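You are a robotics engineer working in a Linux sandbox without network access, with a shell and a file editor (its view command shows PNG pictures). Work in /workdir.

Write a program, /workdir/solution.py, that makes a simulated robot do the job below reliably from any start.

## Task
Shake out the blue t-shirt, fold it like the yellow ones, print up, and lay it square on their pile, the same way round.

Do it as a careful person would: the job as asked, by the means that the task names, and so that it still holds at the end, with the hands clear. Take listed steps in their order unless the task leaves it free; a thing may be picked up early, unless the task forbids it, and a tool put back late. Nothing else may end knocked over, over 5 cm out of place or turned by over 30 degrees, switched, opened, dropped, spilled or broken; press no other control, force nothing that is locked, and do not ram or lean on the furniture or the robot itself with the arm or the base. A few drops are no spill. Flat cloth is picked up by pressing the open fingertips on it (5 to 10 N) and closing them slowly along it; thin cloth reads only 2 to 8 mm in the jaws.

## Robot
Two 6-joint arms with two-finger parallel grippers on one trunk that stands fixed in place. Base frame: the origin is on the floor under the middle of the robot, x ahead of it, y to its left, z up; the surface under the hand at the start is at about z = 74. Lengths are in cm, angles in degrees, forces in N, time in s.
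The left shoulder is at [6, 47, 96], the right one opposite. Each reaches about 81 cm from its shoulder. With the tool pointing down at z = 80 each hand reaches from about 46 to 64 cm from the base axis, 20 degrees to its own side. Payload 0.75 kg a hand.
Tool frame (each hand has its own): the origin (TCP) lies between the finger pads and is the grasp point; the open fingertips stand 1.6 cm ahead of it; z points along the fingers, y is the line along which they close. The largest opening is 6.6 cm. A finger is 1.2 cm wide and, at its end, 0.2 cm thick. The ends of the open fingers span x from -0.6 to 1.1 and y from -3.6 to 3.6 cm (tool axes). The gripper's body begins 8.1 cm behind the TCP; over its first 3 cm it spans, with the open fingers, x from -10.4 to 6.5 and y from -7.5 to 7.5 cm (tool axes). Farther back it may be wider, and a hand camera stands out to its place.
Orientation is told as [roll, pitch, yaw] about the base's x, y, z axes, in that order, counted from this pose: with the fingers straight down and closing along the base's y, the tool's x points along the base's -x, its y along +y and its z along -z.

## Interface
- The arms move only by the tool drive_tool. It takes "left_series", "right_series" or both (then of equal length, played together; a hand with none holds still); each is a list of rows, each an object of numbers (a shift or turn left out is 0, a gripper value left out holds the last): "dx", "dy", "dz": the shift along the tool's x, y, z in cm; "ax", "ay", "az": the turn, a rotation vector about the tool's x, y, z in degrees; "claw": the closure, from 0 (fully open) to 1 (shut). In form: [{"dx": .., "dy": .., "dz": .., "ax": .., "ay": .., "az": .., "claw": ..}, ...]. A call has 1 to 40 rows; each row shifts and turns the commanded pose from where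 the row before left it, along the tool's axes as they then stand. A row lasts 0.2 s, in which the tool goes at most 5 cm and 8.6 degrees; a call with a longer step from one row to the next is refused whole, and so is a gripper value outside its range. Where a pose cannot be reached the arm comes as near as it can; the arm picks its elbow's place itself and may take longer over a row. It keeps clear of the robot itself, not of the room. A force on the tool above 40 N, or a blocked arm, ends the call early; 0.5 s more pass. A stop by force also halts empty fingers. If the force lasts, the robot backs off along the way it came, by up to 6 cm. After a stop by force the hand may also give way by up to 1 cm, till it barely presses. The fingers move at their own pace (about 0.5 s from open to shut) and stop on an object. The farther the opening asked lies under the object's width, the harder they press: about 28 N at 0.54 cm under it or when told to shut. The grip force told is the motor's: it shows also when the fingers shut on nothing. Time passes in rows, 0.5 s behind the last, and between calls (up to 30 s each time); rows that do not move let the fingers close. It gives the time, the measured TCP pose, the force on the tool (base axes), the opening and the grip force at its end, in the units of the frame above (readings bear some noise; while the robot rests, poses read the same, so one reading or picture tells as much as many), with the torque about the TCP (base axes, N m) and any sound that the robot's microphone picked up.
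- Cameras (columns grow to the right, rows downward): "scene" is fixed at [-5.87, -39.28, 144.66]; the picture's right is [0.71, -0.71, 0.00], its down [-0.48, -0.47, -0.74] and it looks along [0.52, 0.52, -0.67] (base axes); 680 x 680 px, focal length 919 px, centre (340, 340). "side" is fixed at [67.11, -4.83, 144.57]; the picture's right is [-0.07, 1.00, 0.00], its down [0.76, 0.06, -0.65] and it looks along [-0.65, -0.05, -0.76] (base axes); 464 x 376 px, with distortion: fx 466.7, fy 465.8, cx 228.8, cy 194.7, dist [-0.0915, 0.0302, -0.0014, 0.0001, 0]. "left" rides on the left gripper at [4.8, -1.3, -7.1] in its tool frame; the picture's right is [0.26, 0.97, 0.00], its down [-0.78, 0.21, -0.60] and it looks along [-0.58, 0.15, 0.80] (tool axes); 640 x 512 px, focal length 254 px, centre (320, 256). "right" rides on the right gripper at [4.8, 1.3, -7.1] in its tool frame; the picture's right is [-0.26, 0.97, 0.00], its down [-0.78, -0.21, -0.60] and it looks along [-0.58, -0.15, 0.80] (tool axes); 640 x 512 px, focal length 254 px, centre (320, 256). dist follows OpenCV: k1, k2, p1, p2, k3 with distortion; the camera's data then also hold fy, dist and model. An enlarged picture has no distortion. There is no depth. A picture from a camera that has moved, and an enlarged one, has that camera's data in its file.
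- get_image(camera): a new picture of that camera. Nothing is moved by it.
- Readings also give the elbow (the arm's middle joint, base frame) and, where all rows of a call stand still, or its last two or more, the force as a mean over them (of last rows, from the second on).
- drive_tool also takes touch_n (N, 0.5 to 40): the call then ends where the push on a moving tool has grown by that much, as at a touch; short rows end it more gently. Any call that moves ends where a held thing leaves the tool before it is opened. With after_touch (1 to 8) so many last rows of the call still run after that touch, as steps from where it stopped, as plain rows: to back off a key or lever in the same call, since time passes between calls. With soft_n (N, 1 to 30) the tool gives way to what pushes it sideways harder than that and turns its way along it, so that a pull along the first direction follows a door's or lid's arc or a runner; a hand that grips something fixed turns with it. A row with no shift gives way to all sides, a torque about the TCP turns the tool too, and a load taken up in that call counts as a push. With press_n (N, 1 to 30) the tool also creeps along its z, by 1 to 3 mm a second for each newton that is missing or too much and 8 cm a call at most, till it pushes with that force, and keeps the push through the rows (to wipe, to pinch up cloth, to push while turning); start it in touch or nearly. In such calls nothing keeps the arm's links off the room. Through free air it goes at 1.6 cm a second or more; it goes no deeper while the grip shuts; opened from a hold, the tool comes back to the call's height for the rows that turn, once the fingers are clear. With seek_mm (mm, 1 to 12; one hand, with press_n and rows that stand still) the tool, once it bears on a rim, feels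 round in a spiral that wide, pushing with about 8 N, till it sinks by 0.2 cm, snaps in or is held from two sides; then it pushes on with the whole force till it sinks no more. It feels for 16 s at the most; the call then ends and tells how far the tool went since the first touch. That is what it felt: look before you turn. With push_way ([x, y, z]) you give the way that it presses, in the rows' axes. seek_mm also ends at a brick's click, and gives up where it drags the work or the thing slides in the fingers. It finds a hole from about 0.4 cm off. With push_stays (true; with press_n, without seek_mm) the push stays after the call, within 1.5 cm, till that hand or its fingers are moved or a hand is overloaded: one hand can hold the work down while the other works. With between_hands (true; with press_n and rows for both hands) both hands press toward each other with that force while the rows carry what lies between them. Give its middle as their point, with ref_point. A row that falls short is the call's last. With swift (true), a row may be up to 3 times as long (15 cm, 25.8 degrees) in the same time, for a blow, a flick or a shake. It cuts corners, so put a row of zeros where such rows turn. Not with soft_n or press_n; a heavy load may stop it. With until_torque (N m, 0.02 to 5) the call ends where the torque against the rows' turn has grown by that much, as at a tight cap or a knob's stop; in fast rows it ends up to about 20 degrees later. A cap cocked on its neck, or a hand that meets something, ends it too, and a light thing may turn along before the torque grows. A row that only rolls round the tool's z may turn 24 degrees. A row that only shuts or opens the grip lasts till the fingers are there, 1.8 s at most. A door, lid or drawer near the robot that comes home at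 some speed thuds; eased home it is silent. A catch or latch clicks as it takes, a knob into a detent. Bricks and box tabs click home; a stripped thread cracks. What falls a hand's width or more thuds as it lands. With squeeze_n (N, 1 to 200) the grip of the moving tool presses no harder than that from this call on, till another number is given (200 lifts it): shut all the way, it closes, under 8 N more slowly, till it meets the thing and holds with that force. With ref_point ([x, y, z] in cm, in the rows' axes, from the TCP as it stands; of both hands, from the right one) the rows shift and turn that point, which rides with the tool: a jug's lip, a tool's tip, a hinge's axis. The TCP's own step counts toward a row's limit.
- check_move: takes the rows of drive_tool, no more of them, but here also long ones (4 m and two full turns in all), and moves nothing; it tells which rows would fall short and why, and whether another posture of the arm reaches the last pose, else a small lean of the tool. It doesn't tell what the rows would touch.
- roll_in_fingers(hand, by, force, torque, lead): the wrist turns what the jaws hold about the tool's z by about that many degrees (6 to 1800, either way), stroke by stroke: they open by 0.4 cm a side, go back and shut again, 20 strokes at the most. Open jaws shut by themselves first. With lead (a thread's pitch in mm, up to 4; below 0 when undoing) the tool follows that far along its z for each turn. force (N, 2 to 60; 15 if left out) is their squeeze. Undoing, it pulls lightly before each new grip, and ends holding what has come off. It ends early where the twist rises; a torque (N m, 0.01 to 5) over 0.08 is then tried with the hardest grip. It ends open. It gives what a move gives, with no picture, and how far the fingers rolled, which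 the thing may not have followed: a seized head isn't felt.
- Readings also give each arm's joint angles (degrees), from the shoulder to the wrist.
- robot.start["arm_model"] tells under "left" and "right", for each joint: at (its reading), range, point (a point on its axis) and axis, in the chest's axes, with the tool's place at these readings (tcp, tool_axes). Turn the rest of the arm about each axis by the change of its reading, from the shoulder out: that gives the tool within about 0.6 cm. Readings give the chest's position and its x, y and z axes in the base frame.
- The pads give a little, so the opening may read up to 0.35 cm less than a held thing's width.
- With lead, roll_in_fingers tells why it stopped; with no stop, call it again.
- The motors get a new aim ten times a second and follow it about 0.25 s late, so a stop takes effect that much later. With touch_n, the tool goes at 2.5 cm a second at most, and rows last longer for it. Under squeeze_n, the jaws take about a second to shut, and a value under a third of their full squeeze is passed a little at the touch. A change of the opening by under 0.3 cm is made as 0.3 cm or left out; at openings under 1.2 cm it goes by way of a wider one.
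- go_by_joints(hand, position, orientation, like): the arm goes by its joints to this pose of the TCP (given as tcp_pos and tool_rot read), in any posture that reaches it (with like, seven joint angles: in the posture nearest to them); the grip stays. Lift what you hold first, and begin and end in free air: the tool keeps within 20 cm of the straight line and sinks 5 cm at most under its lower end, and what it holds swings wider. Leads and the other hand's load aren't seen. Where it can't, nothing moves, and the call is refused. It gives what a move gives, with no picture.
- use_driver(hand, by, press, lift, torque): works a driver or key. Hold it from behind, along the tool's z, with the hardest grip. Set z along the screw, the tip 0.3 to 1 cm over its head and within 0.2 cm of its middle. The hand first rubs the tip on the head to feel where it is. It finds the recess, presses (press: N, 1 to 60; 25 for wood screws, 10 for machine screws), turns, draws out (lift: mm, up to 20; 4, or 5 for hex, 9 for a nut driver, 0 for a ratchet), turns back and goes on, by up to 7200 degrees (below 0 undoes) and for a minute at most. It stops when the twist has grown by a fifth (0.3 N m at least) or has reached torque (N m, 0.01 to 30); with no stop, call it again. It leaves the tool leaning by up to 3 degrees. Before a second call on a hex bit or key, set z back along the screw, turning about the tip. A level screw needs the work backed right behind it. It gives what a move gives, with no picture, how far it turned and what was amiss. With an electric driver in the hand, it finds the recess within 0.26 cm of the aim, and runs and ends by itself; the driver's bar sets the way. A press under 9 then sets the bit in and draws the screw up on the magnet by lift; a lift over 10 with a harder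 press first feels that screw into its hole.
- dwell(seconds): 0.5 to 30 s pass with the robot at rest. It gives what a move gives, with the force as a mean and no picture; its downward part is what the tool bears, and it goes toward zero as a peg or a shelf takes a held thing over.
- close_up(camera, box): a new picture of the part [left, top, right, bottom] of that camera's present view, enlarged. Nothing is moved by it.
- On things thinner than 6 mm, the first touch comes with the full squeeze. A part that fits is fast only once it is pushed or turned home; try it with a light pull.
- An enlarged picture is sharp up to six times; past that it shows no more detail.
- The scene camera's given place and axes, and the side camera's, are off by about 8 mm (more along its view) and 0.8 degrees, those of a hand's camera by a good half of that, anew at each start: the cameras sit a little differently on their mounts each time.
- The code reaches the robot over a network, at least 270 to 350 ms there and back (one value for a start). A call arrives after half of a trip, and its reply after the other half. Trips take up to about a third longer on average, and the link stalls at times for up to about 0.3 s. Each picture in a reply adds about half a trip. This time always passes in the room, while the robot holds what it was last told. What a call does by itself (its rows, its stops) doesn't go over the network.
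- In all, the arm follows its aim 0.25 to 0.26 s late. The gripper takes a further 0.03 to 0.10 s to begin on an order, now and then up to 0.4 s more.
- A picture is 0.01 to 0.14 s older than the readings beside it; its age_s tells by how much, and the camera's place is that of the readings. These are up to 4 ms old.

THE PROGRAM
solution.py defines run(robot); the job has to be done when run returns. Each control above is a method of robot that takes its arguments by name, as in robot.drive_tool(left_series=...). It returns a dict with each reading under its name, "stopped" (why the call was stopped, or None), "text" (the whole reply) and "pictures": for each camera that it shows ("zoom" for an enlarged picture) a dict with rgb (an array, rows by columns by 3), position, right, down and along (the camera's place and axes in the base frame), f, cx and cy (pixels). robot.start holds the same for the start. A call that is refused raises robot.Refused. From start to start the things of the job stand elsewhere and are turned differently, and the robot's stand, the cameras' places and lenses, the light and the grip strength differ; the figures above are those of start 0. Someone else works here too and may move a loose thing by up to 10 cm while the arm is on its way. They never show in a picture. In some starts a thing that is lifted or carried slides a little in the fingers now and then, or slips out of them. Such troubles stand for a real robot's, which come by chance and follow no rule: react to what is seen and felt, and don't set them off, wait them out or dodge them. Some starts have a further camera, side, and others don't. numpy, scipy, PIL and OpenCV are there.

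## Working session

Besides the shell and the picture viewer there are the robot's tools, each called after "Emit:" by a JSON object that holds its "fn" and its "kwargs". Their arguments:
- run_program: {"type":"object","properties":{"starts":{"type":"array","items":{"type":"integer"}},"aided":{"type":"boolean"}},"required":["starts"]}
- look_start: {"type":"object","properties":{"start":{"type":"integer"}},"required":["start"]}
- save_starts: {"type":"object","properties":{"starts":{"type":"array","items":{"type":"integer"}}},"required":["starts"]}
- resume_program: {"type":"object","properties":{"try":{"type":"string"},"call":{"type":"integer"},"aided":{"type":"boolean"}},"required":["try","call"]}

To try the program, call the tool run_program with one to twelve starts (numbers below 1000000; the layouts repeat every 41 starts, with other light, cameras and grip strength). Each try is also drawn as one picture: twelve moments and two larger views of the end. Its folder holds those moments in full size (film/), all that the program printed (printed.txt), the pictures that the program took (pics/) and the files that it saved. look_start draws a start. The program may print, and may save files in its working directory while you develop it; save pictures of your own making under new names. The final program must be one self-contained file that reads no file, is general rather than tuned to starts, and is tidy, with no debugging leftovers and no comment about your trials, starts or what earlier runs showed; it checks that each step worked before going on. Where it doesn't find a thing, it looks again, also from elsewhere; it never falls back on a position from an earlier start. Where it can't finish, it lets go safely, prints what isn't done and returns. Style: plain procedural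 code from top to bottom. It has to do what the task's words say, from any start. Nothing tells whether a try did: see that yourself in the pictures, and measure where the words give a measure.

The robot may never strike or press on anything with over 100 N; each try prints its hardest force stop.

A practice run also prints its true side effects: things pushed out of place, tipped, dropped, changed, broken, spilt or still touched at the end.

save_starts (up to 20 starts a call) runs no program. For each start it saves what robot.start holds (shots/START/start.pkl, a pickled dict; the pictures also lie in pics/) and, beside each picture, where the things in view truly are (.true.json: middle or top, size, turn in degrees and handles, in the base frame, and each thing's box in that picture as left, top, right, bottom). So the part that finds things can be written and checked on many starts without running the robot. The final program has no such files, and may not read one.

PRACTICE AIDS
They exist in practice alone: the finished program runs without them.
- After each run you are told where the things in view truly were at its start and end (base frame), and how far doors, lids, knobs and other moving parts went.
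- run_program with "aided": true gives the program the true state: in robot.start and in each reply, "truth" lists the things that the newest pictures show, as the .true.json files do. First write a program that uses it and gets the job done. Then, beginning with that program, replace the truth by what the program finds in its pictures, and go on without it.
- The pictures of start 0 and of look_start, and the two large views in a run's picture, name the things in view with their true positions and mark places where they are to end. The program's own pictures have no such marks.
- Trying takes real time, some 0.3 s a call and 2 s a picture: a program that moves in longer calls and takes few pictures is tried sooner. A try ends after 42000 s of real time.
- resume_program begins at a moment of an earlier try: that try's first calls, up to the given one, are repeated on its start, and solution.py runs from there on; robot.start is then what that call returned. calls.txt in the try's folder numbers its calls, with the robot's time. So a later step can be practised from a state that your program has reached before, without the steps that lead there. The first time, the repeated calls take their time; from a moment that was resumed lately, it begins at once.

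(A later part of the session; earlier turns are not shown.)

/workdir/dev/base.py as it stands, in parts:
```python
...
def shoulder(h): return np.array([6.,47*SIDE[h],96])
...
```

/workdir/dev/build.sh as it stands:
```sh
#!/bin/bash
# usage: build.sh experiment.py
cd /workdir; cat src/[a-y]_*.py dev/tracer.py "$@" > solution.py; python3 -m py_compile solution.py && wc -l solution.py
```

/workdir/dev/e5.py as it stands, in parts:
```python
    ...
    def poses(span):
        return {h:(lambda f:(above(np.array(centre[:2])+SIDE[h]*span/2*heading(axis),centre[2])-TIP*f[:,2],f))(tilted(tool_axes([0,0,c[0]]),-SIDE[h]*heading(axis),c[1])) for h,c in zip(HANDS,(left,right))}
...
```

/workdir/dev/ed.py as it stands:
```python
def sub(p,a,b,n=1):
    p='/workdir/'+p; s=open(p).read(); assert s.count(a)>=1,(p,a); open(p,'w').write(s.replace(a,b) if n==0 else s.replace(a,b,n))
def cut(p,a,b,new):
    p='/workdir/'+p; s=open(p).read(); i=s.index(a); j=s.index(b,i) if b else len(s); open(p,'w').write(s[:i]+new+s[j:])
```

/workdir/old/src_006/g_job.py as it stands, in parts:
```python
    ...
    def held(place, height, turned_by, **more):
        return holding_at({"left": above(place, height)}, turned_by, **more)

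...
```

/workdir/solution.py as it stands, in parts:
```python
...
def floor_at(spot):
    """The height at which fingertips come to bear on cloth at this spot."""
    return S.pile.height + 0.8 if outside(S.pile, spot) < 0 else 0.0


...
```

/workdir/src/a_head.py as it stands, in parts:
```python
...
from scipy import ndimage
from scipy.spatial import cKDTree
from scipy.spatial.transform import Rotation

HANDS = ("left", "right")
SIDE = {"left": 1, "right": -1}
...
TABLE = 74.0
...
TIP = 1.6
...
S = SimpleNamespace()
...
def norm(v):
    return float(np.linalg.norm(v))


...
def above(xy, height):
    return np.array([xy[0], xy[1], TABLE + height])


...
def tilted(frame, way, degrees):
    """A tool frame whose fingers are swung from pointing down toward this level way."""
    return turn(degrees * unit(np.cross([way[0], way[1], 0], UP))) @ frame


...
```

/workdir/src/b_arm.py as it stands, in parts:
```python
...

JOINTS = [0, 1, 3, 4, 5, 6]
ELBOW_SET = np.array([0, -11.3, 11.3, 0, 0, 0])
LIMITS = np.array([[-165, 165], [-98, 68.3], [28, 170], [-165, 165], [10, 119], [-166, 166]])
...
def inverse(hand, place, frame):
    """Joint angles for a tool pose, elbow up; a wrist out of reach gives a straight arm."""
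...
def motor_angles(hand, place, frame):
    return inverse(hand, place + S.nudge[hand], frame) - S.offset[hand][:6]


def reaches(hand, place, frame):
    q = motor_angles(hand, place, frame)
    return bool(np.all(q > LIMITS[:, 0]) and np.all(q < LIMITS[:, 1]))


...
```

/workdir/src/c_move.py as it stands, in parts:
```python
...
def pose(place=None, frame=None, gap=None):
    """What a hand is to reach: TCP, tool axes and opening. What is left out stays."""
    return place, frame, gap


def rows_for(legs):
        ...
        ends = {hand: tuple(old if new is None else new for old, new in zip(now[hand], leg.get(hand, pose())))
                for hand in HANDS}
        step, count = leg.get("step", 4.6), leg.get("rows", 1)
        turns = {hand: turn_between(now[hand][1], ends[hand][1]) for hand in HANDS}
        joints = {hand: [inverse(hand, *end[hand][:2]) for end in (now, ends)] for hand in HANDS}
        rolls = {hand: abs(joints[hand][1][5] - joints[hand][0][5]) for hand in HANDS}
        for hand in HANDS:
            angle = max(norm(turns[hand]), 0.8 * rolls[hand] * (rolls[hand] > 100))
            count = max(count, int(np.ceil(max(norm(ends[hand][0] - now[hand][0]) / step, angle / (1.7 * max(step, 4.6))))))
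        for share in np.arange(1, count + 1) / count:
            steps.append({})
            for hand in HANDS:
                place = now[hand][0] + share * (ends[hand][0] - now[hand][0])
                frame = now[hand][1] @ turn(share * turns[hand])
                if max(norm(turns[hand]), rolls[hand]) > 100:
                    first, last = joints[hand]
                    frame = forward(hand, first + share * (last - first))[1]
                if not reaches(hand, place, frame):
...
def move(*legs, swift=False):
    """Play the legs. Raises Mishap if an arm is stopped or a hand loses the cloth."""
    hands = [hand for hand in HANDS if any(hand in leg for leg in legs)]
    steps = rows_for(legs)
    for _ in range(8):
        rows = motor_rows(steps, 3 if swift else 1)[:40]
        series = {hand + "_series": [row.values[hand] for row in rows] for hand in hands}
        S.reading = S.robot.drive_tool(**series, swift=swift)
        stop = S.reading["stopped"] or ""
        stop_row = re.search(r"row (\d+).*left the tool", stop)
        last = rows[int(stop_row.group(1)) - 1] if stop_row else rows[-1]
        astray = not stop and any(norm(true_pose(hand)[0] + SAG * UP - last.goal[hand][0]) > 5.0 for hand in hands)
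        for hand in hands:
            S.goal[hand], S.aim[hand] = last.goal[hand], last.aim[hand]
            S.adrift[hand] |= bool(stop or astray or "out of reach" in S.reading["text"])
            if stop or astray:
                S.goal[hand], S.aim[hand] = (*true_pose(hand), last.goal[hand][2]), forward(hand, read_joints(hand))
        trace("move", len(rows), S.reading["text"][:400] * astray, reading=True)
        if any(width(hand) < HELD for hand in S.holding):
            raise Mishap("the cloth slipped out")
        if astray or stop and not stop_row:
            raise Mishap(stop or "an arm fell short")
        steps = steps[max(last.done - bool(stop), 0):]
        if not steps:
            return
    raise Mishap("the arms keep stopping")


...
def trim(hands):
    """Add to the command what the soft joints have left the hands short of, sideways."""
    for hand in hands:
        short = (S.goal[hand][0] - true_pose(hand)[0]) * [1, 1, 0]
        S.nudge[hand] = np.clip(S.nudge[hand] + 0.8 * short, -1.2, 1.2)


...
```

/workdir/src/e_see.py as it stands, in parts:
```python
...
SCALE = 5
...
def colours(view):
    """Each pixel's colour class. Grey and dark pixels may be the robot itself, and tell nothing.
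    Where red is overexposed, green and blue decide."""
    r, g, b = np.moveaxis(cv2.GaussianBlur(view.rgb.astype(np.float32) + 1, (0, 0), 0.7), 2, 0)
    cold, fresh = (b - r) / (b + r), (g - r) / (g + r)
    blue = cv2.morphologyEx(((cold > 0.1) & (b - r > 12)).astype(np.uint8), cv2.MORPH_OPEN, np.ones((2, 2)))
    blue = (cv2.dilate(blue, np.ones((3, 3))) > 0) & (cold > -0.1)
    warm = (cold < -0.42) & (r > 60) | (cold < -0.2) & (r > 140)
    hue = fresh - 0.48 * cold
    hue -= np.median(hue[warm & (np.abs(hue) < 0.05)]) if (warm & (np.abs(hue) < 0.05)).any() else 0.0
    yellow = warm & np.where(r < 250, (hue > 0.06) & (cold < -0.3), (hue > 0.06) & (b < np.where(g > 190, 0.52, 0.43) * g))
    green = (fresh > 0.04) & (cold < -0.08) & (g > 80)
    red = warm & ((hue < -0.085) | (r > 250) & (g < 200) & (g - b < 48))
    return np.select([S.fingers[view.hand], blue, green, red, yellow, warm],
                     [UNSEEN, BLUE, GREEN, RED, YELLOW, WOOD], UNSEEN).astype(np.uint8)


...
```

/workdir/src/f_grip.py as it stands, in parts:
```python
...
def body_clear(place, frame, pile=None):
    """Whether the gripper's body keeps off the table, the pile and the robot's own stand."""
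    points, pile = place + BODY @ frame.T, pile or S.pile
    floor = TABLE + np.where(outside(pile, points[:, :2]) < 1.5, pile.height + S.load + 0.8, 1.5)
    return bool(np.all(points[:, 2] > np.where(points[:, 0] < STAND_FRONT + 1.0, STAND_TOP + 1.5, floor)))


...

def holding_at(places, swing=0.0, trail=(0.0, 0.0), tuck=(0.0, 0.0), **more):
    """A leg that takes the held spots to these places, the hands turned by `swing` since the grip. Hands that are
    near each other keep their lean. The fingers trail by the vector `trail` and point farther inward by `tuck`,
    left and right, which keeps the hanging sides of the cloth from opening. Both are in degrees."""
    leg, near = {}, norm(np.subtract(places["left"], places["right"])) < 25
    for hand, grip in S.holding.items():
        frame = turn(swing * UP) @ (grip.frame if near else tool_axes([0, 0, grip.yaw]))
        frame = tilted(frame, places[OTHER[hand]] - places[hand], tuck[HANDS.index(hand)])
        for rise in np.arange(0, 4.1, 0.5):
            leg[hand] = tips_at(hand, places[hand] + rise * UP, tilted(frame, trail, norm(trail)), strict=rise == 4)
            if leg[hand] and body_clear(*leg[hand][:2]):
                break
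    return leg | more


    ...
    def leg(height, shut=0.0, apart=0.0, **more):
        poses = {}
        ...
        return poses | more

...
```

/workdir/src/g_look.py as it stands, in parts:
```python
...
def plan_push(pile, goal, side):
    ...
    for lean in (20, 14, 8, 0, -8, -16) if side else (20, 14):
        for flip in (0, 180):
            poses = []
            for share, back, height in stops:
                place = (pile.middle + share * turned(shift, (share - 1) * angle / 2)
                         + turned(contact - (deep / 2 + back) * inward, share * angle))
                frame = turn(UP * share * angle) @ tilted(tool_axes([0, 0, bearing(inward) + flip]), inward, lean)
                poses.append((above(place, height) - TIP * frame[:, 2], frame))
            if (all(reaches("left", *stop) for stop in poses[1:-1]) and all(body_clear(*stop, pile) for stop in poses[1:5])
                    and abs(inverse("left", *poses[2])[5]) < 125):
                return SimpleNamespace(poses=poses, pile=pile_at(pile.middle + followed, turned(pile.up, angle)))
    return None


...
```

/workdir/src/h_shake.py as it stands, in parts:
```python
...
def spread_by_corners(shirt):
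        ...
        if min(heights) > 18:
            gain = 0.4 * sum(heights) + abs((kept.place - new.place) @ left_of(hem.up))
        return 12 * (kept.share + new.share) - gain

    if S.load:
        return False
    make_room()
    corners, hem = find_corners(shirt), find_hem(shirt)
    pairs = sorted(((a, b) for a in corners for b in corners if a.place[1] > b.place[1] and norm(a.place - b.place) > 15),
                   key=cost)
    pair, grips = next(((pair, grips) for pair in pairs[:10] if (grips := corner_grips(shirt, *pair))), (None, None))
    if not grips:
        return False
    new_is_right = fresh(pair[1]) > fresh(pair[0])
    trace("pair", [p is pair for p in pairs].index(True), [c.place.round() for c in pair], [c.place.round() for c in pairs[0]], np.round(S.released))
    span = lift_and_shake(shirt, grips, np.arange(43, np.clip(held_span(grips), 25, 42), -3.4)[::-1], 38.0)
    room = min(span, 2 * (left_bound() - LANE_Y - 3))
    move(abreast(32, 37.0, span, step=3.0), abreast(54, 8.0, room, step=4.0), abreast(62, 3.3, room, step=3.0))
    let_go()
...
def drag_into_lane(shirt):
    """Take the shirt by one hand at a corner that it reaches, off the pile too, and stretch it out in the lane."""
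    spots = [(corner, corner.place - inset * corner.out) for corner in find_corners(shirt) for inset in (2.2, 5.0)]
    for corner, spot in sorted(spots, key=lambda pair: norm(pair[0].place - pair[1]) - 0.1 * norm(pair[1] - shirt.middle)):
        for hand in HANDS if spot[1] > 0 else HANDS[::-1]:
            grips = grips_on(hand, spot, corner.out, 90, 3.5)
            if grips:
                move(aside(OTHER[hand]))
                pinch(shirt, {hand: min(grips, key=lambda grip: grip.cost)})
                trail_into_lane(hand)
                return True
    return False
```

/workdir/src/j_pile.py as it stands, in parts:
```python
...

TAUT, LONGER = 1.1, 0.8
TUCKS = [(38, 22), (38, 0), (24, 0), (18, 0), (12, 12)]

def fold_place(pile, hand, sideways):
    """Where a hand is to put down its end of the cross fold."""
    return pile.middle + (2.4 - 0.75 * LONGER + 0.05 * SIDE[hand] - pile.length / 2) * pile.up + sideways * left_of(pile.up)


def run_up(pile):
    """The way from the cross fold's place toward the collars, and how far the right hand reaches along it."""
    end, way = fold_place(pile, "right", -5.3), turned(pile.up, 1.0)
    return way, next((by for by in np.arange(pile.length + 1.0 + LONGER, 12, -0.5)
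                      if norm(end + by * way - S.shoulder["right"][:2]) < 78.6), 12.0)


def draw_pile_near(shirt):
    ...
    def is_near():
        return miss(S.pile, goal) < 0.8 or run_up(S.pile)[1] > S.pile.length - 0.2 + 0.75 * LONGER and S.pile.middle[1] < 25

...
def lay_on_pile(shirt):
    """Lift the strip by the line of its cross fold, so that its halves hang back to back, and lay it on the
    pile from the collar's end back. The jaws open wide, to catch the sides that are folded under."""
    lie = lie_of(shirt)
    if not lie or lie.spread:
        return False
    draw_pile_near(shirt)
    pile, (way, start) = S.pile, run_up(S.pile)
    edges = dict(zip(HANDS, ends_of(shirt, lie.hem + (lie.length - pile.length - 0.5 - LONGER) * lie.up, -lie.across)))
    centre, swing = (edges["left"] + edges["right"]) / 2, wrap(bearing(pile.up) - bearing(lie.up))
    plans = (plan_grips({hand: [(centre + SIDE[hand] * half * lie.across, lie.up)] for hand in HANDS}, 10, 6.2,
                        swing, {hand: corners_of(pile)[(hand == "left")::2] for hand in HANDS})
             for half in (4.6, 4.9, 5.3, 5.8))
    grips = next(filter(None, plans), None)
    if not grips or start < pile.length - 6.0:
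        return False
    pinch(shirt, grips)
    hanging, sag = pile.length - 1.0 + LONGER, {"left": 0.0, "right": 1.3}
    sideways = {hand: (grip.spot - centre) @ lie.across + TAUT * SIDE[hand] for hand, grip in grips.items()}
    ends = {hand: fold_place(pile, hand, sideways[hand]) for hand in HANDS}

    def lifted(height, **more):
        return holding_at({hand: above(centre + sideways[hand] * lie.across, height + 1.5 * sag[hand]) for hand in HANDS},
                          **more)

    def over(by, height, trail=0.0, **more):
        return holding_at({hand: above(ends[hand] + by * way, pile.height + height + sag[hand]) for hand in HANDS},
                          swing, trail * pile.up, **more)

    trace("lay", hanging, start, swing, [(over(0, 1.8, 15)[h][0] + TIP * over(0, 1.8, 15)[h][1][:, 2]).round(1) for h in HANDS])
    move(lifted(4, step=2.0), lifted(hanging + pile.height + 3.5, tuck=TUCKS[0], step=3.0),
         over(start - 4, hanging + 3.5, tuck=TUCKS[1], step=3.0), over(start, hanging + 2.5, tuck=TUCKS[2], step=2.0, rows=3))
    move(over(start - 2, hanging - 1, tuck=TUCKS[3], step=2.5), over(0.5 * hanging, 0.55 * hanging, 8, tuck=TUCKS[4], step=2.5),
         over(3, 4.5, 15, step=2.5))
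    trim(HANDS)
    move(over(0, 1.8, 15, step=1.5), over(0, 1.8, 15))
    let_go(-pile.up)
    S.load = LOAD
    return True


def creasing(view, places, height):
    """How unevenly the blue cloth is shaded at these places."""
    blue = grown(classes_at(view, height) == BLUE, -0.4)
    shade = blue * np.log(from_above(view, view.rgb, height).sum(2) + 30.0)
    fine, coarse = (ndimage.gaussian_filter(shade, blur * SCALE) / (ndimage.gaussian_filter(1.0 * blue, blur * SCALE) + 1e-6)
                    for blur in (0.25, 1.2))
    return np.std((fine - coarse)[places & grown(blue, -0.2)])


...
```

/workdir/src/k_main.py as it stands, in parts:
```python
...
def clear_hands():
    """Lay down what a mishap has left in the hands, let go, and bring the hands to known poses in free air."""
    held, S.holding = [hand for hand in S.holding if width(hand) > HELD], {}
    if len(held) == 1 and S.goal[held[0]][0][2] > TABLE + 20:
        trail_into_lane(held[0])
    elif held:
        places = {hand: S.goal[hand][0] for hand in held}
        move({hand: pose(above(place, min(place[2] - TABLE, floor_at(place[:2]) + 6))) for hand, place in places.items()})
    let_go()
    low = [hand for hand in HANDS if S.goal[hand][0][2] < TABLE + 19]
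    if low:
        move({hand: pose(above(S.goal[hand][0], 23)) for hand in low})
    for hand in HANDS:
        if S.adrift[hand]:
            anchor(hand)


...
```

```bash
cd /workdir/dev; cat > e.py <<'E'
from ed import *
J='src/j_pile.py'
cut(J,'TAUT, LONGER =','def fold_place','TAUT = 1.1\n\n\n')
sub(J,'(2.4 - 0.75 * LONGER + 0.05 * SIDE[hand] - pile.length / 2)','(1.8 + 0.05 * SIDE[hand] - pile.length / 2)')
sub(J,'pile.length + 1.0 + LONGER','pile.length + 1.8')
sub(J,'S.pile.length - 0.2 + 0.75 * LONGER','S.pile.length + 0.4')
sub(J,'pile.length - 0.5 - LONGER','pile.length - 1.3')
sub(J,'pile.length - 1.0 + LONGER','pile.length - 0.2')
cut(J,'    move(lifted(4, step=2.0)','    trim(HANDS)\n    move(over(0, 1.8','''    move(lifted(4, step=2.0), lifted(hanging + pile.height + 3.5, tuck=(38, 22), step=3.0),
         over(start - 4, hanging + 3.5, tuck=(38, 0), step=3.0),
         over(start, hanging + 2.5, tuck=(33, 0), step=2.0, rows=3))
    move(over(start - 2, hanging - 1, tuck=(27, 0), step=2.5),
         over(0.5 * hanging, 0.55 * hanging, 8, tuck=(19, 19), step=2.5), over(3, 4.5, 15, step=2.5))
''')
sub('src/c_move.py','last.goal[hand][0]) > 5.0 for','last.goal[hand][0]) > 7.0 for')
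F='src/f_grip.py'
sub(F,'def holding_at(','''def eased(hand, held):
    """A holding pose, leaned a little more if that takes the upper arm off the end of its travel."""
    tips = held[0] + TIP * held[1][:, 2]
    frame = tilted(held[1], tips - S.shoulder[hand], 4.0)
    place = tips - TIP * frame[:, 2]
    strained = motor_angles(hand, *held[:2])[1] > LIMITS[1, 1] - 3.8
    return pose(place, frame) if strained and reaches(hand, place, frame) and body_clear(place, frame) else held


def holding_at(''')
sub(F,'''                break
    return leg | more''','''                break
        leg[hand] = eased(hand, leg[hand])
    return leg | more''')
E
python3 e.py; cat > e19.py <<'E'

_eased=eased
def eased(hand,held):
    import sys
    r=_eased(hand,held); q=motor_angles(hand,*held[:2])[1]
    if q>64.5:
        f=sys._getframe(1)
        while f.f_code.co_name not in ('fold_side','lay_on_pile','spread_by_hem','spread_by_corners'): f=f.f_back
        print('   eased' if r is not held else '   NOT',f.f_code.co_name,hand,held[0].round(),round(q,1),round(motor_angles(hand,*r[:2])[1],1))
    return r
E
bash build.sh dev/e19.py; SH=1.2 SEQ="heap s1 flat half strip top" WHERE=1 python3 mock.py 32 9 3
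```

```text
1423 solution.py
   eased spread_by_corners left [62. 17. 79.] 67.0 60.9
   eased spread_by_corners right [ 62. -20.  79.] 66.0 60.1
   eased fold_side left [63.  5. 78.] 67.6 64.6
   eased fold_side left [63. -0. 84.] 67.5 63.9
   eased fold_side left [63. -5. 90.] 66.4 63.7
   eased fold_side left [63. -5. 90.] 66.4 63.7
   eased fold_side left [63.  3. 80.] 66.9 63.9
   eased fold_side left [63.  8. 77.] 67.7 64.0
   eased fold_side left [63.  8. 77.] 67.7 64.0
   eased fold_side right [63. -4. 78.] 68.2 65.0
   eased fold_side right [63.  1. 84.] 67.8 64.1
   eased fold_side right [63.  5. 90.] 66.1 63.5
   eased fold_side right [63.  5. 90.] 66.1 63.5
   eased fold_side right [63. -2. 80.] 68.0 65.0
   eased fold_side right [63. -7. 77.] 68.1 64.5
   eased fold_side right [63. -7. 77.] 68.1 64.5
The blue shirt lies folded on the pile.
   32 243 ('NEAR', 'pinch', 4) ('NEAR', 'lift_and_shake', 4)
   eased spread_by_corners left [62. 19. 79.] 64.9 59.4
   eased spread_by_corners right [ 62. -22.  79.] 67.3 60.7
   eased fold_side left [63.  5. 78.] 67.6 64.5
   eased fold_side left [63. -0. 84.] 67.5 63.9
   eased fold_side left [63. -5. 90.] 66.4 63.8
   eased fold_side left [63. -5. 90.] 66.4 63.8
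   eased fold_side left [63.  3. 80.] 66.9 63.9
   eased fold_side left [63.  8. 77.] 67.7 64.0
   eased fold_side left [63.  8. 77.] 67.7 64.0
   eased fold_side right [63. -4. 78.] 68.2 65.0
   eased fold_side right [63.  1. 84.] 67.7 64.0
   eased fold_side right [63.  5. 90.] 66.0 63.4
   eased fold_side right [63.  5. 90.] 66.0 63.4
   eased fold_side right [63. -2. 80.] 67.9 64.9
   eased fold_side right [63. -7. 77.] 68.0 64.4
   eased fold_side right [63. -7. 77.] 68.0 64.4
The blue shirt lies folded on the pile.
   9 245 ('NEAR', 'pinch', 4) ('NEAR', 'lift_and_shake', 4)
   eased spread_by_corners left [62. 20. 79.] 67.8 61.1
   eased spread_by_corners right [ 62. -23.  79.] 67.4 60.7
   eased fold_side left [63.  5. 78.] 67.6 64.6
   eased fold_side left [63. -0. 84.] 67.5 63.9
   eased fold_side left [63. -5. 90.] 66.4 63.7
   eased fold_side left [63. -5. 90.] 66.4 63.7
   eased fold_side left [63.  3. 80.] 66.9 63.9
   eased fold_side left [63.  8. 77.] 67.7 64.0
   eased fold_side left [63.  8. 77.] 67.7 64.0
   eased fold_side right [63. -4. 78.] 68.1 65.0
   eased fold_side right [63.  1. 84.] 67.7 64.0
   eased fold_side right [63.  5. 90.] 65.9 63.4
   eased fold_side right [63.  5. 90.] 65.9 63.4
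   eased fold_side right [63. -2. 80.] 67.9 64.9
   eased fold_side right [63. -7. 77.] 68.0 64.4
   eased fold_side right [63. -7. 77.] 68.0 64.4
The blue shirt lies folded on the pile.
   3 312
```

```bash
cd /workdir; cat > dev/final.sh <<'E'
#!/bin/bash
cd /workdir; cat src/[a-k]_*.py | grep -vE '^\s*(trace|film)\(' > solution.py; python3 -m py_compile solution.py && wc -l solution.py
grep -nE 'trace|film|truth|open\(' solution.py
python3 - <<'P'
import ast,re
s=open('/workdir/solution.py').read(); t=ast.parse(s)
names=[n.id for n in ast.walk(t) if isinstance(n,ast.Name) and isinstance(n.ctx,ast.Load)]
for n in t.body:
    d=[n.name] if isinstance(n,(ast.FunctionDef,ast.ClassDef)) else [x.id for x in ast.walk(n) if isinstance(x,ast.Name) and isinstance(x.ctx,ast.Store)] if isinstance(n,ast.Assign) else [a.asname or a.name for a in n.names] if isinstance(n,(ast.Import,ast.ImportFrom)) else []
    for x in d:
        if x not in names and x!='run': print('unused',x)
for f in ast.walk(t):
    if isinstance(f,ast.FunctionDef):
        st={x.id for x in ast.walk(f) if isinstance(x,ast.Name) and isinstance(x.ctx,ast.Store)}|{a.arg for a in f.args.args}
        ld={x.id for x in ast.walk(f) if isinstance(x,ast.Name) and isinstance(x.ctx,ast.Load)}
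        if st-ld-{'_'}: print('local unused',f.name,st-ld)
for a in set(re.findall(r'\bS\.(\w+)',s)):
    if len(re.findall(r'\bS\.%s\b'%a,s))<2: print('S once',a)
for i,l in enumerate(s.split('\n'),1):
    if len(l)>120: print(i,len(l),l.strip()[:70])
    if l!=l.rstrip(): print('trailing',i)
print('blank runs',len(re.findall(r'\n\n\n\n',s)))
P
E
chmod +x dev/final.sh; dev/final.sh
```

```text
1339 solution.py
unused cKDTree
unused JOINTS
189 124 count = max(count, int(np.ceil(max(norm(ends[hand][0] - now[hand][0]) 
431 123 yellow = warm & np.where(r < 250, (hue > 0.06) & (cold < -0.3), (hue >
931 123 if (all(reaches("left", *stop) for stop in poses[1:-1]) and all(body_c
1058 122 pairs = sorted(((a, b) for a in corners for b in corners if a.place[1]
1120 123 for corner, spot in sorted(spots, key=lambda pair: norm(pair[0].place 
1216 122 return holding_at({hand: above(centre + sideways[hand] * lie.across, h
1239 125 fine, coarse = (ndimage.gaussian_filter(shade, blur * SCALE) / (ndimag
1279 122 move({hand: pose(above(place, min(place[2] - TABLE, floor_at(place[:2]
blank runs 0
```

```bash
cd /workdir/dev; grep -n "cKDTree\|JOINTS" *.py | head; cat > e.py <<'E'
from ed import *
sub('src/a_head.py','from scipy.spatial import cKDTree\n','')
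sub('src/b_arm.py','JOINTS = [0, 1, 3, 4, 5, 6]\n','')
sub('src/c_move.py','''            count = max(count, int(np.ceil(max(norm(ends[hand][0] - now[hand][0]) / step, angle / (1.7 * max(step, 4.6))))))
''','''            needed = max(norm(ends[hand][0] - now[hand][0]) / step, angle / (1.7 * max(step, 4.6)))
            count = max(count, int(np.ceil(needed)))
''')
sub('src/e_see.py','''    yellow = warm & np.where(r < 250, (hue > 0.06) & (cold < -0.3), (hue > 0.06) & (b < np.where(g > 190, 0.52, 0.43) * g))
''','''    yellow = warm & (hue > 0.06) & np.where(r < 250, cold < -0.3, b < np.where(g > 190, 0.52, 0.43) * g)
''')
sub('src/g_look.py','''            if (all(reaches("left", *stop) for stop in poses[1:-1]) and all(body_clear(*stop, pile) for stop in poses[1:5])
                    and abs(inverse("left", *poses[2])[5]) < 125):
''','''            if (all(reaches("left", *stop) for stop in poses[1:-1]) and abs(inverse("left", *poses[2])[5]) < 125
                    and all(body_clear(*stop, pile) for stop in poses[1:5])):
''')
sub('src/h_shake.py','''    pairs = sorted(((a, b) for a in corners for b in corners if a.place[1] > b.place[1] and norm(a.place - b.place) > 15),
                   key=cost)
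''','''    pairs = [(a, b) for a in corners for b in corners if a.place[1] > b.place[1] and norm(a.place - b.place) > 15]
    pairs.sort(key=cost)
''')
sub('src/h_shake.py','''    for corner, spot in sorted(spots, key=lambda pair: norm(pair[0].place - pair[1]) - 0.1 * norm(pair[1] - shirt.middle)):
''','''    spots.sort(key=lambda pair: norm(pair[0].place - pair[1]) - 0.1 * norm(pair[1] - shirt.middle))
    for corner, spot in spots:
''')
sub('src/j_pile.py','''        return holding_at({hand: above(centre + sideways[hand] * lie.across, height + 1.5 * sag[hand]) for hand in HANDS},
                          **more)
''','''        return holding_at({hand: above(centre + sideways[hand] * lie.across, height + 1.5 * sag[hand])
                           for hand in HANDS}, **more)
''')
sub('src/j_pile.py','''    fine, coarse = (ndimage.gaussian_filter(shade, blur * SCALE) / (ndimage.gaussian_filter(1.0 * blue, blur * SCALE) + 1e-6)
                    for blur in (0.25, 1.2))
''','''    fine, coarse = (ndimage.gaussian_filter(shade, blur) / (ndimage.gaussian_filter(1.0 * blue, blur) + 1e-6)
                    for blur in (0.25 * SCALE, 1.2 * SCALE))
''')
sub('src/k_main.py','''        move({hand: pose(above(place, min(place[2] - TABLE, floor_at(place[:2]) + 6))) for hand, place in places.items()})
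''','''        move({hand: pose(above(place, min(place[2] - TABLE, floor_at(place[:2]) + 6)))
              for hand, place in places.items()})
''')
E
python3 e.py; ./final.sh; SH=1.2 SEQ="heap s1 flat half strip top" WHERE=1 python3 mock.py 32 9 3 12 25;  SH=1.2 SEQ="heap s1 down side flat half strip wide top rope far flat half strip top" WHERE=1 python3 mock.py 32 7; sed -n 1,30p ../solution.py; grep -n -B3 -A1 "^# -----" ../solution.py | head -80
```

```text
1340 solution.py
blank runs 0
The blue shirt lies folded on the pile.
   32 243 ('NEAR', 'pinch', 4) ('NEAR', 'lift_and_shake', 4)
The blue shirt lies folded on the pile.
   9 244 ('NEAR', 'pinch', 4) ('NEAR', 'lift_and_shake', 4)
The blue shirt lies folded on the pile.
   3 311
The blue shirt lies folded on the pile.
   12 310 ('NEAR', 'lift_and_shake', 4)
The blue shirt lies folded on the pile.
   25 311 ('NEAR', 'pinch', 4) ('NEAR', 'lift_and_shake', 4)
Folding the shirt anew: its size differs
The blue shirt lies folded on the pile.
   32 609 ('NEAR', 'pinch', 4) ('NEAR', 'lift_and_shake', 4) ('NEAR', 'look_down', 4) ('NEAR', 'lift_and_shake', 3)
Folding the shirt anew: its size differs
The blue shirt lies folded on the pile.
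   7 611 ('NEAR', 'pinch', 4) ('NEAR', 'lift_and_shake', 4) ('NEAR', 'look_down', 4) ('NEAR', 'lift_and_shake', 3)
"""Shake out the blue t-shirt, fold it like the yellow ones and lay it on their pile."""
import re
from copy import copy
from types import SimpleNamespace

import cv2
import numpy as np
from scipy import ndimage
from scipy.spatial.transform import Rotation

HANDS = ("left", "right")
SIDE = {"left": 1, "right": -1}
OTHER = {"left": "right", "right": "left"}
TABLE = 74.0
UP = np.array([0.0, 0.0, 1.0])
TOOL_DOWN = np.diag([-1.0, 1.0, -1.0])
TIP = 1.6
JAW = 6.6
HELD = 0.08

S = SimpleNamespace()


class GiveUp(Exception):
    """The job cannot be carried on."""


class Mishap(Exception):
    """A step went wrong; the job goes on from what is seen."""

29-    """A step went wrong; the job goes on from what is seen."""
30-
31-
32:# ---------------------------------------------------------------- geometry
33-
--
81-    return Rotation.from_euler("xyz", roll_pitch_yaw, degrees=True).as_matrix() @ TOOL_DOWN
82-
83-
84:# ---------------------------------------------------------------- arms
85-
--
161-    return forward(hand, read_joints(hand) + S.offset[hand][:6])
162-
163-
164:# ---------------------------------------------------------------- moving
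165-
--
295-    return pose(place, leaning(hand, place, tool_axes([0, 0, yaw * SIDE[hand]]), lean), JAW)
296-
297-
298:# ---------------------------------------------------------------- cameras
299-
--
386-    return fits.sum() > 300 and fits.mean() > 0.6
387-
388-
389:# ---------------------------------------------------------------- seeing
390-
--
649-    return grown(grown(grown(red, 1.6), -2.0), 1.2)
650-
651-
652:# ---------------------------------------------------------------- gripping
653-
--
799-    S.nudge = {hand: np.zeros(3) for hand in HANDS}
800-
801-
802:# ---------------------------------------------------------------- looking
803-
--
882-    raise Mishap("the pile of yellow shirts is not to be seen")
883-
884-
885:# ---------------------------------------------------------------- sliding the pile
886-
--
975-    return not S.home or slide_pile(S.home, lambda: miss(S.pile, S.home) < 2.7) or miss(S.pile, S.home) < 4.5
976-
977-
978:# ---------------------------------------------------------------- shaking out
979-
--
1128-    return False
1129-
1130-
1131:# ---------------------------------------------------------------- folding
1132-
--
1162-    return True
1163-
1164-
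1165:# ---------------------------------------------------------------- onto the pile
1166-
--
1263-    return [flaw for flaw, passed in checks.items() if not passed]
1264-
1265-
1266:# ---------------------------------------------------------------- the job
1267-
```

Emit:
{"fn": "run_program", "kwargs": {"starts": [155,132,40,125,127,128,129,130,131,133,134,136]}}

```text
start 155: the program ran to its end; ended at 292 s after 137 calls; force stops 0; side effects: none; picture: runs/022_start155/film.png
truly, at the start (base frame, cm): blue t-shirt middle [33.1, -8.9, 77.2], its own corners (two of the hem, then the upper outer ends) [[25.5, -11.1, 74.1], [32.4, -8.7, 74.1], [40.1, -17.5, 74.1], [26.1, -2.6, 74.1]], the middle of its top edge [41.8, -9.3, 74.5], 20% lying open; checked napkin middle [35.2, -48.4, 76.5], its own corners [[33.0, -48.2, 75.2], [33.1, -36.9, 74.4], [35.0, -59.7, 77.2], [31.7, -54.5, 74.0]], 19% lying open; folded yellow t-shirt middle [40.2, 30.8, 77.1], turned -80.0 degrees; folded yellow t-shirt middle [41.6, 30.9, 75.0], turned -82.0 degrees
truly, at the end (base frame, cm): blue t-shirt middle [39.5, 31.3, 79.6], its own corners (two of the hem, then the upper outer ends) [[44.6, 37.6, 78.8], [46.3, 29.5, 78.7], [47.6, 28.7, 78.5], [45.4, 33.1, 78.7]], the middle of its top edge [51.8, 34.7, 78.2], 31% lying open; folded yellow t-shirt middle [40.7, 31.6, 77.1], turned -79.0 degrees; folded yellow t-shirt middle [42.0, 32.4, 75.0], turned -79.0 degrees; checked napkin middle [35.2, -48.4, 76.5], its own corners [[33.0, -48.2, 75.2], [33.1, -36.9, 74.4], [35.0, -59.7, 77.2], [31.7, -54.5, 74.0]], 19% lying open
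The blue shirt lies folded on the pile.

start 132: the program ran to its end; ended at 277 s after 131 calls; force stops 0; side effects: none; picture: runs/022_start132/film.png
truly, at the start (base frame, cm): blue t-shirt middle [39.9, -6.7, 77.2], its own corners (two of the hem, then the upper outer ends) [[32.0, -5.8, 74.1], [39.3, -6.3, 74.1], [42.9, -17.3, 74.1], [35.8, 1.8, 74.1]], the middle of its top edge [47.7, -10.5, 74.5], 20% lying open; checked napkin middle [40.2, -43.4, 76.5], its own corners [[38.0, -43.2, 75.2], [38.1, -31.9, 74.4], [40.0, -54.7, 77.2], [36.7, -49.5, 74.0]], 19% lying open; folded yellow t-shirt middle [46.0, 33.5, 77.1], turned -104.0 degrees; folded yellow t-shirt middle [46.7, 32.3, 75.0], turned -107.0 degrees
truly, at the end (base frame, cm): blue t-shirt middle [45.6, 33.8, 79.5], its own corners (two of the hem, then the upper outer ends) [[52.4, 35.9, 79.2], [50.3, 28.0, 79.2], [51.1, 34.4, 78.8], [51.7, 34.0, 78.8]], the middle of its top edge [57.8, 31.2, 78.2], 31% lying open; folded yellow t-shirt middle [46.5, 34.0, 77.1], turned -103.0 degrees; folded yellow t-shirt middle [47.7, 33.3, 75.0], turned -104.0 degrees; checked napkin middle [40.2, -43.4, 76.5], its own corners [[38.0, -43.2, 75.2], [38.1, -31.9, 74.4], [40.0, -54.7, 77.2], [36.7, -49.5, 74.0]], 19% lying open
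The blue shirt lies folded on the pile.

start 40: the program ran to its end; ended at 301 s after 142 calls; force stops 0; side effects: none; picture: runs/022_start40/film.png
truly, at the start (base frame, cm): blue t-shirt middle [36.4, -7.6, 77.2], its own corners (two of the hem, then the upper outer ends) [[28.6, -6.1, 74.1], [35.8, -7.1, 74.1], [38.9, -18.3, 74.1], [32.9, 1.2, 74.1]], the middle of its top edge [44.0, -11.8, 74.5], 21% lying open; checked napkin middle [40.2, -43.4, 76.5], its own corners [[38.0, -43.2, 75.2], [38.1, -31.9, 74.4], [40.0, -54.7, 77.2], [36.7, -49.5, 74.0]], 19% lying open; folded yellow t-shirt middle [46.0, 35.6, 77.1], turned -72.0 degrees
truly, at the end (base frame, cm): blue t-shirt middle [45.3, 35.9, 79.8], its own corners (two of the hem, then the upper outer ends) [[49.4, 42.7, 79.2], [50.4, 35.0, 78.9], [50.0, 37.6, 78.2], [49.2, 40.5, 78.6]], the middle of its top edge [55.7, 40.4, 78.3], 29% lying open; folded yellow t-shirt middle [46.1, 36.2, 77.1], turned -76.0 degrees; folded yellow t-shirt middle [46.6, 36.9, 75.0], turned -79.0 degrees; checked napkin middle [40.2, -43.4, 76.5], its own corners [[38.0, -43.2, 75.2], [38.1, -31.9, 74.4], [40.0, -54.7, 77.2], [36.7, -49.5, 74.0]], 19% lying open
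The blue shirt lies folded on the pile.

start 125: the program ran to its end; ended at 311 s after 142 calls; force stops 0; side effects: none; picture: runs/022_start125/film.png
truly, at the start (base frame, cm): blue t-shirt middle [32.6, -12.5, 77.2], its own corners (two of the hem, then the upper outer ends) [[24.7, -13.2, 74.1], [31.9, -12.1, 74.1], [37.9, -22.1, 74.1], [26.8, -5.0, 74.1]], the middle of its top edge [41.0, -14.4, 74.5], 20% lying open; checked napkin middle [35.2, -48.4, 76.5], its own corners [[33.0, -48.2, 75.2], [33.1, -36.9, 74.4], [35.0, -59.7, 77.2], [31.7, -54.5, 74.0]], 19% lying open; folded yellow t-shirt middle [40.9, 21.7, 77.1], turned -80.0 degrees; folded yellow t-shirt middle [42.2, 21.8, 75.0], turned -83.0 degrees
truly, at the end (base frame, cm): blue t-shirt middle [38.7, 23.0, 79.6], its own corners (two of the hem, then the upper outer ends) [[44.1, 27.0, 78.9], [46.7, 19.1, 78.6], [43.3, 24.1, 78.6], [44.9, 26.7, 79.2]], the middle of its top edge [50.5, 23.4, 78.3], 29% lying open; folded yellow t-shirt middle [39.9, 22.8, 77.1], turned -86.0 degrees; folded yellow t-shirt middle [41.7, 23.2, 75.0], turned -88.0 degrees; checked napkin middle [35.2, -48.4, 76.5], its own corners [[33.0, -48.2, 75.2], [33.1, -36.9, 74.4], [35.0, -59.7, 77.2], [31.7, -54.5, 74.0]], 19% lying open
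The blue shirt lies folded on the pile.

start 127: the program ran to its end; ended at 297 s after 141 calls; force stops 0; side effects: none; picture: runs/022_start127/film.png
truly, at the start (base frame, cm): blue t-shirt middle [32.5, -3.9, 77.2], its own corners (two of the hem, then the upper outer ends) [[24.6, -3.2, 74.1], [31.9, -3.5, 74.1], [36.0, -14.4, 74.1], [28.2, 4.5, 74.1]], the middle of its top edge [40.5, -7.4, 74.5], 21% lying open; folded yellow t-shirt middle [41.5, 29.5, 77.1], turned -115.0 degrees; folded yellow t-shirt middle [42.0, 28.9, 75.0], turned -117.0 degrees; checked napkin middle [35.2, -43.4, 76.5], its own corners [[33.0, -43.2, 75.2], [33.1, -31.9, 74.4], [35.0, -54.7, 77.2], [31.7, -49.5, 74.0]], 19% lying open
truly, at the end (base frame, cm): blue t-shirt middle [40.7, 29.5, 79.9], its own corners (two of the hem, then the upper outer ends) [[48.2, 31.1, 78.8], [43.6, 23.8, 79.4], [45.6, 27.1, 78.5], [46.2, 30.2, 79.5]], the middle of its top edge [50.8, 24.0, 79.1], 28% lying open; folded yellow t-shirt middle [42.3, 28.8, 77.1], turned -119.0 degrees; folded yellow t-shirt middle [42.7, 28.4, 75.0], turned -121.0 degrees; checked napkin middle [35.2, -43.4, 76.5], its own corners [[33.0, -43.2, 75.2], [33.1, -31.9, 74.4], [35.0, -54.7, 77.2], [31.7, -49.5, 74.0]], 19% lying open
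The blue shirt lies folded on the pile.

start 128: the program ran to its end; ended at 294 s after 140 calls; force stops 0; side effects: none; picture: runs/022_start128/film.png
truly, at the start (base frame, cm): blue t-shirt middle [38.7, -5.4, 77.2], its own corners (two of the hem, then the upper outer ends) [[30.8, -5.5, 74.1], [38.1, -5.0, 74.1], [43.3, -15.4, 74.1], [33.5, 2.5, 74.1]], the middle of its top edge [47.0, -8.0, 74.5], 21% lying open; checked napkin middle [40.2, -48.4, 76.5], its own corners [[38.0, -48.2, 75.2], [38.1, -36.9, 74.4], [40.0, -59.7, 77.2], [36.7, -54.5, 74.0]], 19% lying open
truly, at the end (base frame, cm): blue t-shirt middle [42.5, 33.4, 79.5], its own corners (two of the hem, then the upper outer ends) [[49.4, 36.2, 79.1], [47.9, 30.0, 79.1], [48.4, 33.8, 78.3], [47.7, 34.3, 79.3]], the middle of its top edge [54.8, 32.0, 78.3], 29% lying open; folded yellow t-shirt middle [43.7, 33.3, 77.1], turned -98.0 degrees; folded yellow t-shirt middle [45.0, 32.6, 75.0], turned -98.0 degrees; checked napkin middle [40.2, -48.4, 76.5], its own corners [[38.0, -48.2, 75.2], [38.1, -36.9, 74.4], [40.0, -59.7, 77.2], [36.7, -54.5, 74.0]], 19% lying open
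The blue shirt lies folded on the pile.

start 129: the program ran to its end; ended at 317 s after 143 calls; force stops 0; side effects: none; picture: runs/022_start129/film.png
truly, at the start (base frame, cm): blue t-shirt middle [37.4, -13.9, 77.2], its own corners (two of the hem, then the upper outer ends) [[29.9, -11.4, 74.1], [36.9, -13.4, 74.1], [38.3, -24.9, 74.1], [35.2, -4.8, 74.1]], the middle of its top edge [44.4, -19.2, 74.5], 20% lying open; checked napkin middle [40.2, -53.4, 76.5], its own corners [[38.0, -53.2, 75.2], [38.1, -41.9, 74.4], [40.0, -64.7, 77.2], [36.7, -59.5, 74.0]], 19% lying open; folded yellow t-shirt middle [45.4, 25.1, 77.1], turned -89.0 degrees; folded yellow t-shirt middle [46.5, 24.3, 75.0], turned -91.0 degrees
truly, at the end (base frame, cm): blue t-shirt middle [42.5, 25.7, 79.6], its own corners (two of the hem, then the upper outer ends) [[48.4, 29.6, 78.5], [49.8, 21.5, 78.5], [49.1, 24.4, 78.3], [49.3, 28.8, 78.8]], the middle of its top edge [54.3, 25.4, 78.3], 30% lying open; folded yellow t-shirt middle [43.7, 25.6, 77.1], turned -91.0 degrees; folded yellow t-shirt middle [45.0, 25.5, 75.0], turned -92.0 degrees; checked napkin middle [40.2, -53.4, 76.5], its own corners [[38.0, -53.2, 75.2], [38.1, -41.9, 74.4], [40.0, -64.7, 77.2], [36.7, -59.5, 74.0]], 19% lying open
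The blue shirt lies folded on the pile.

start 130: the program ran to its end; ended at 314 s after 137 calls; force stops 0; side effects: none; picture: runs/022_start130/film.png
truly, at the start (base frame, cm): blue t-shirt middle [37.5, 1.5, 77.2], its own corners (two of the hem, then the upper outer ends) [[30.1, 4.3, 74.1], [37.1, 2.1, 74.1], [38.1, -9.5, 74.1], [35.6, 10.8, 74.1]], the middle of its top edge [44.3, -3.9, 74.5], 21% lying open; checked napkin middle [40.2, -43.4, 76.5], its own corners [[38.0, -43.2, 75.2], [38.1, -31.9, 74.4], [40.0, -54.7, 77.2], [36.7, -49.5, 74.0]], 19% lying open; folded yellow t-shirt middle [46.2, 35.4, 77.1], turned -99.0 degrees
truly, at the end (base frame, cm): blue t-shirt middle [45.3, 35.7, 79.6], its own corners (two of the hem, then the upper outer ends) [[51.5, 38.9, 79.5], [52.2, 31.6, 79.0], [50.2, 37.5, 78.9], [50.4, 38.4, 80.3]], the middle of its top edge [56.7, 33.2, 78.3], 28% lying open; folded yellow t-shirt middle [46.5, 35.4, 77.1], turned -98.0 degrees; folded yellow t-shirt middle [48.0, 34.8, 75.0], turned -98.0 degrees; checked napkin middle [40.2, -43.4, 76.5], its own corners [[38.0, -43.2, 75.2], [38.1, -31.9, 74.4], [40.0, -54.7, 77.2], [36.7, -49.5, 74.0]], 19% lying open
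The blue shirt lies folded on the pile.

start 131: the program ran to its end; ended at 277 s after 132 calls; force stops 0; side effects: none; picture: runs/022_start131/film.png
truly, at the start (base frame, cm): blue t-shirt middle [32.9, -12.1, 77.2], its own corners (two of the hem, then the upper outer ends) [[25.8, -15.7, 74.1], [32.1, -12.1, 74.1], [41.4, -19.2, 74.1], [24.8, -7.3, 74.1]], the middle of its top edge [41.5, -10.8, 74.5], 20% lying open; checked napkin middle [35.2, -48.4, 76.5], its own corners [[33.0, -48.2, 75.2], [33.1, -36.9, 74.4], [35.0, -59.7, 77.2], [31.7, -54.5, 74.0]], 19% lying open; folded yellow t-shirt middle [41.1, 32.0, 77.1], turned -88.0 degrees; folded yellow t-shirt middle [42.2, 31.4, 75.0], turned -90.0 degrees
truly, at the end (base frame, cm): blue t-shirt middle [39.8, 32.5, 79.6], its own corners (two of the hem, then the upper outer ends) [[46.0, 36.8, 79.5], [47.4, 30.5, 78.9], [45.2, 33.9, 78.7], [46.1, 35.4, 79.2]], the middle of its top edge [51.6, 30.8, 78.7], 28% lying open; folded yellow t-shirt middle [41.0, 32.8, 77.1], turned -88.0 degrees; checked napkin middle [35.2, -48.4, 76.5], its own corners [[33.0, -48.2, 75.2], [33.1, -36.9, 74.4], [35.0, -59.7, 77.2], [31.7, -54.5, 74.0]], 19% lying open
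The blue shirt lies folded on the pile.

start 133: the program ran to its end; ended at 288 s after 135 calls; force stops 0; side effects: none; picture: runs/022_start133/film.png
truly, at the start (base frame, cm): blue t-shirt middle [32.0, -12.2, 77.2], its own corners (two of the hem, then the upper outer ends) [[24.8, -15.5, 74.1], [31.3, -12.1, 74.1], [40.2, -19.6, 74.1], [24.1, -7.1, 74.1]], the middle of its top edge [40.7, -11.3, 74.5], 20% lying open; folded yellow t-shirt middle [40.7, 26.5, 77.1], turned -100.0 degrees; folded yellow t-shirt middle [41.6, 25.1, 75.0], turned -102.0 degrees; checked napkin middle [35.2, -48.4, 76.5], its own corners [[33.0, -48.2, 75.2], [33.1, -36.9, 74.4], [35.0, -59.7, 77.2], [31.7, -54.5, 74.0]], 19% lying open
truly, at the end (base frame, cm): blue t-shirt middle [39.1, 24.8, 79.9], its own corners (two of the hem, then the upper outer ends) [[42.7, 28.4, 79.1], [41.7, 23.0, 78.4], [44.4, 23.0, 78.5], [43.5, 26.9, 78.4]], the middle of its top edge [51.9, 22.5, 77.9], 31% lying open; folded yellow t-shirt middle [40.1, 24.1, 77.1], turned -97.0 degrees; folded yellow t-shirt middle [41.3, 23.3, 75.0], turned -98.0 degrees; checked napkin middle [35.2, -48.4, 76.5], its own corners [[33.0, -48.2, 75.2], [33.1, -36.9, 74.4], [35.0, -59.7, 77.2], [31.7, -54.5, 74.0]], 19% lying open
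The blue shirt lies folded on the pile.

start 134: the program ran to its end; ended at 330 s after 144 calls; force stops 0; side effects: none; picture: runs/022_start134/film.png
truly, at the start (base frame, cm): blue t-shirt middle [39.2, -10.8, 77.2], its own corners (two of the hem, then the upper outer ends) [[31.4, -12.3, 74.1], [38.5, -10.6, 74.1], [45.3, -20.0, 74.1], [32.8, -3.9, 74.1]], the middle of its top edge [47.8, -12.1, 74.5], 21% lying open; folded yellow t-shirt middle [45.4, 30.3, 77.1], turned -84.0 degrees; folded yellow t-shirt middle [46.7, 30.0, 75.0], turned -87.0 degrees; checked napkin middle [40.2, -43.4, 76.5], its own corners [[38.0, -43.2, 75.2], [38.1, -31.9, 74.4], [40.0, -54.7, 77.2], [36.7, -49.5, 74.0]], 19% lying open
truly, at the end (base frame, cm): blue t-shirt middle [44.8, 30.8, 79.5], its own corners (two of the hem, then the upper outer ends) [[50.8, 35.0, 79.3], [51.9, 30.0, 79.2], [51.9, 30.6, 79.3], [49.1, 32.4, 79.0]], the middle of its top edge [56.6, 30.8, 78.3], 29% lying open; folded yellow t-shirt middle [45.8, 31.3, 77.1], turned -87.0 degrees; folded yellow t-shirt middle [46.5, 31.5, 75.0], turned -88.0 degrees; checked napkin middle [40.2, -43.4, 76.5], its own corners [[38.0, -43.2, 75.2], [38.1, -31.9, 74.4], [40.0, -54.7, 77.2], [36.7, -49.5, 74.0]], 19% lying open
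The blue shirt lies folded on the pile.

start 136: the program ran to its end; ended at 296 s after 137 calls; force stops 0; side effects: none; picture: runs/022_start136/film.png
truly, at the start (base frame, cm): blue t-shirt middle [37.8, -5.6, 77.2], its own corners (two of the hem, then the upper outer ends) [[30.0, -3.7, 74.1], [37.2, -5.0, 74.1], [39.6, -16.5, 74.1], [34.7, 3.4, 74.1]], the middle of its top edge [45.1, -10.2, 74.5], 20% lying open; folded yellow t-shirt middle [45.6, 32.0, 77.1], turned -86.0 degrees; folded yellow t-shirt middle [46.9, 31.5, 75.0], turned -89.0 degrees; checked napkin middle [40.2, -43.4, 76.5], its own corners [[38.0, -43.2, 75.2], [38.1, -31.9, 74.4], [40.0, -54.7, 77.2], [36.7, -49.5, 74.0]], 19% lying open
truly, at the end (base frame, cm): blue t-shirt middle [42.2, 32.6, 79.6], its own corners (two of the hem, then the upper outer ends) [[46.3, 37.7, 79.2], [49.5, 31.2, 78.8], [47.2, 35.3, 78.6], [45.2, 36.4, 78.8]], the middle of its top edge [53.8, 32.7, 78.3], 29% lying open; folded yellow t-shirt middle [43.4, 32.9, 77.1], turned -90.0 degrees; folded yellow t-shirt middle [44.6, 32.9, 75.0], turned -91.0 degrees; checked napkin middle [40.2, -43.4, 76.5], its own corners [[38.0, -43.2, 75.2], [38.1, -31.9, 74.4], [40.0, -54.7, 77.2], [36.7, -49.5, 74.0]], 19% lying open
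The blue shirt lies folded on the pile.
```

```bash
cd /workdir; cp solution.py old/solution_022.py; ls runs/022_start155 runs/022_start155/film; ls runs/022_start155/pics | tail -20; tail -30 runs/022_start155/calls.txt | cut -c1-160
```

```text
runs/022_start155:
calls.txt
film
film.png
pics
printed.txt
solution.py

runs/022_start155/film:
00_0s.png
01_21s.png
02_45s.png
03_64s.png
04_82s.png
05_106s.png
06_120s.png
07_143s.png
08_179s.png
09_213s.png
10_246s.png
11_292s.png
132_left.json
132_left.png
134_left.json
134_left.png
139_left.json
139_left.png
142_left.json
142_left.png
144_left.json
144_left.png
145_right.json
145_right.png
156_left.json
156_left.png
158_left.json
158_left.png
164_left.json
164_left.png
166_left.json
166_left.png
108 204.7 s get_image
109 207.3 s drive_tool
110 207.6 s get_image
111 212.9 s drive_tool
112 217.8 s drive_tool
113 223.5 s drive_tool
114 223.8 s get_image
115 226.4 s drive_tool
116 226.7 s get_image
117 233.6 s drive_tool
118 233.8 s get_image
119 234.3 s get_image
120 235.7 s drive_tool
121 237.6 s drive_tool
122 245.7 s drive_tool
123 251.3 s drive_tool
124 254.7 s drive_tool
125 256.3 s drive_tool
126 258.8 s drive_tool
127 263.6 s drive_tool
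128 263.9 s get_image
129 266.4 s drive_tool
130 266.7 s get_image
131 272.3 s drive_tool
132 278.6 s drive_tool
133 287.4 s drive_tool
134 289.0 s drive_tool
135 289.3 s get_image
136 291.8 s drive_tool
137 292.1 s get_image
```

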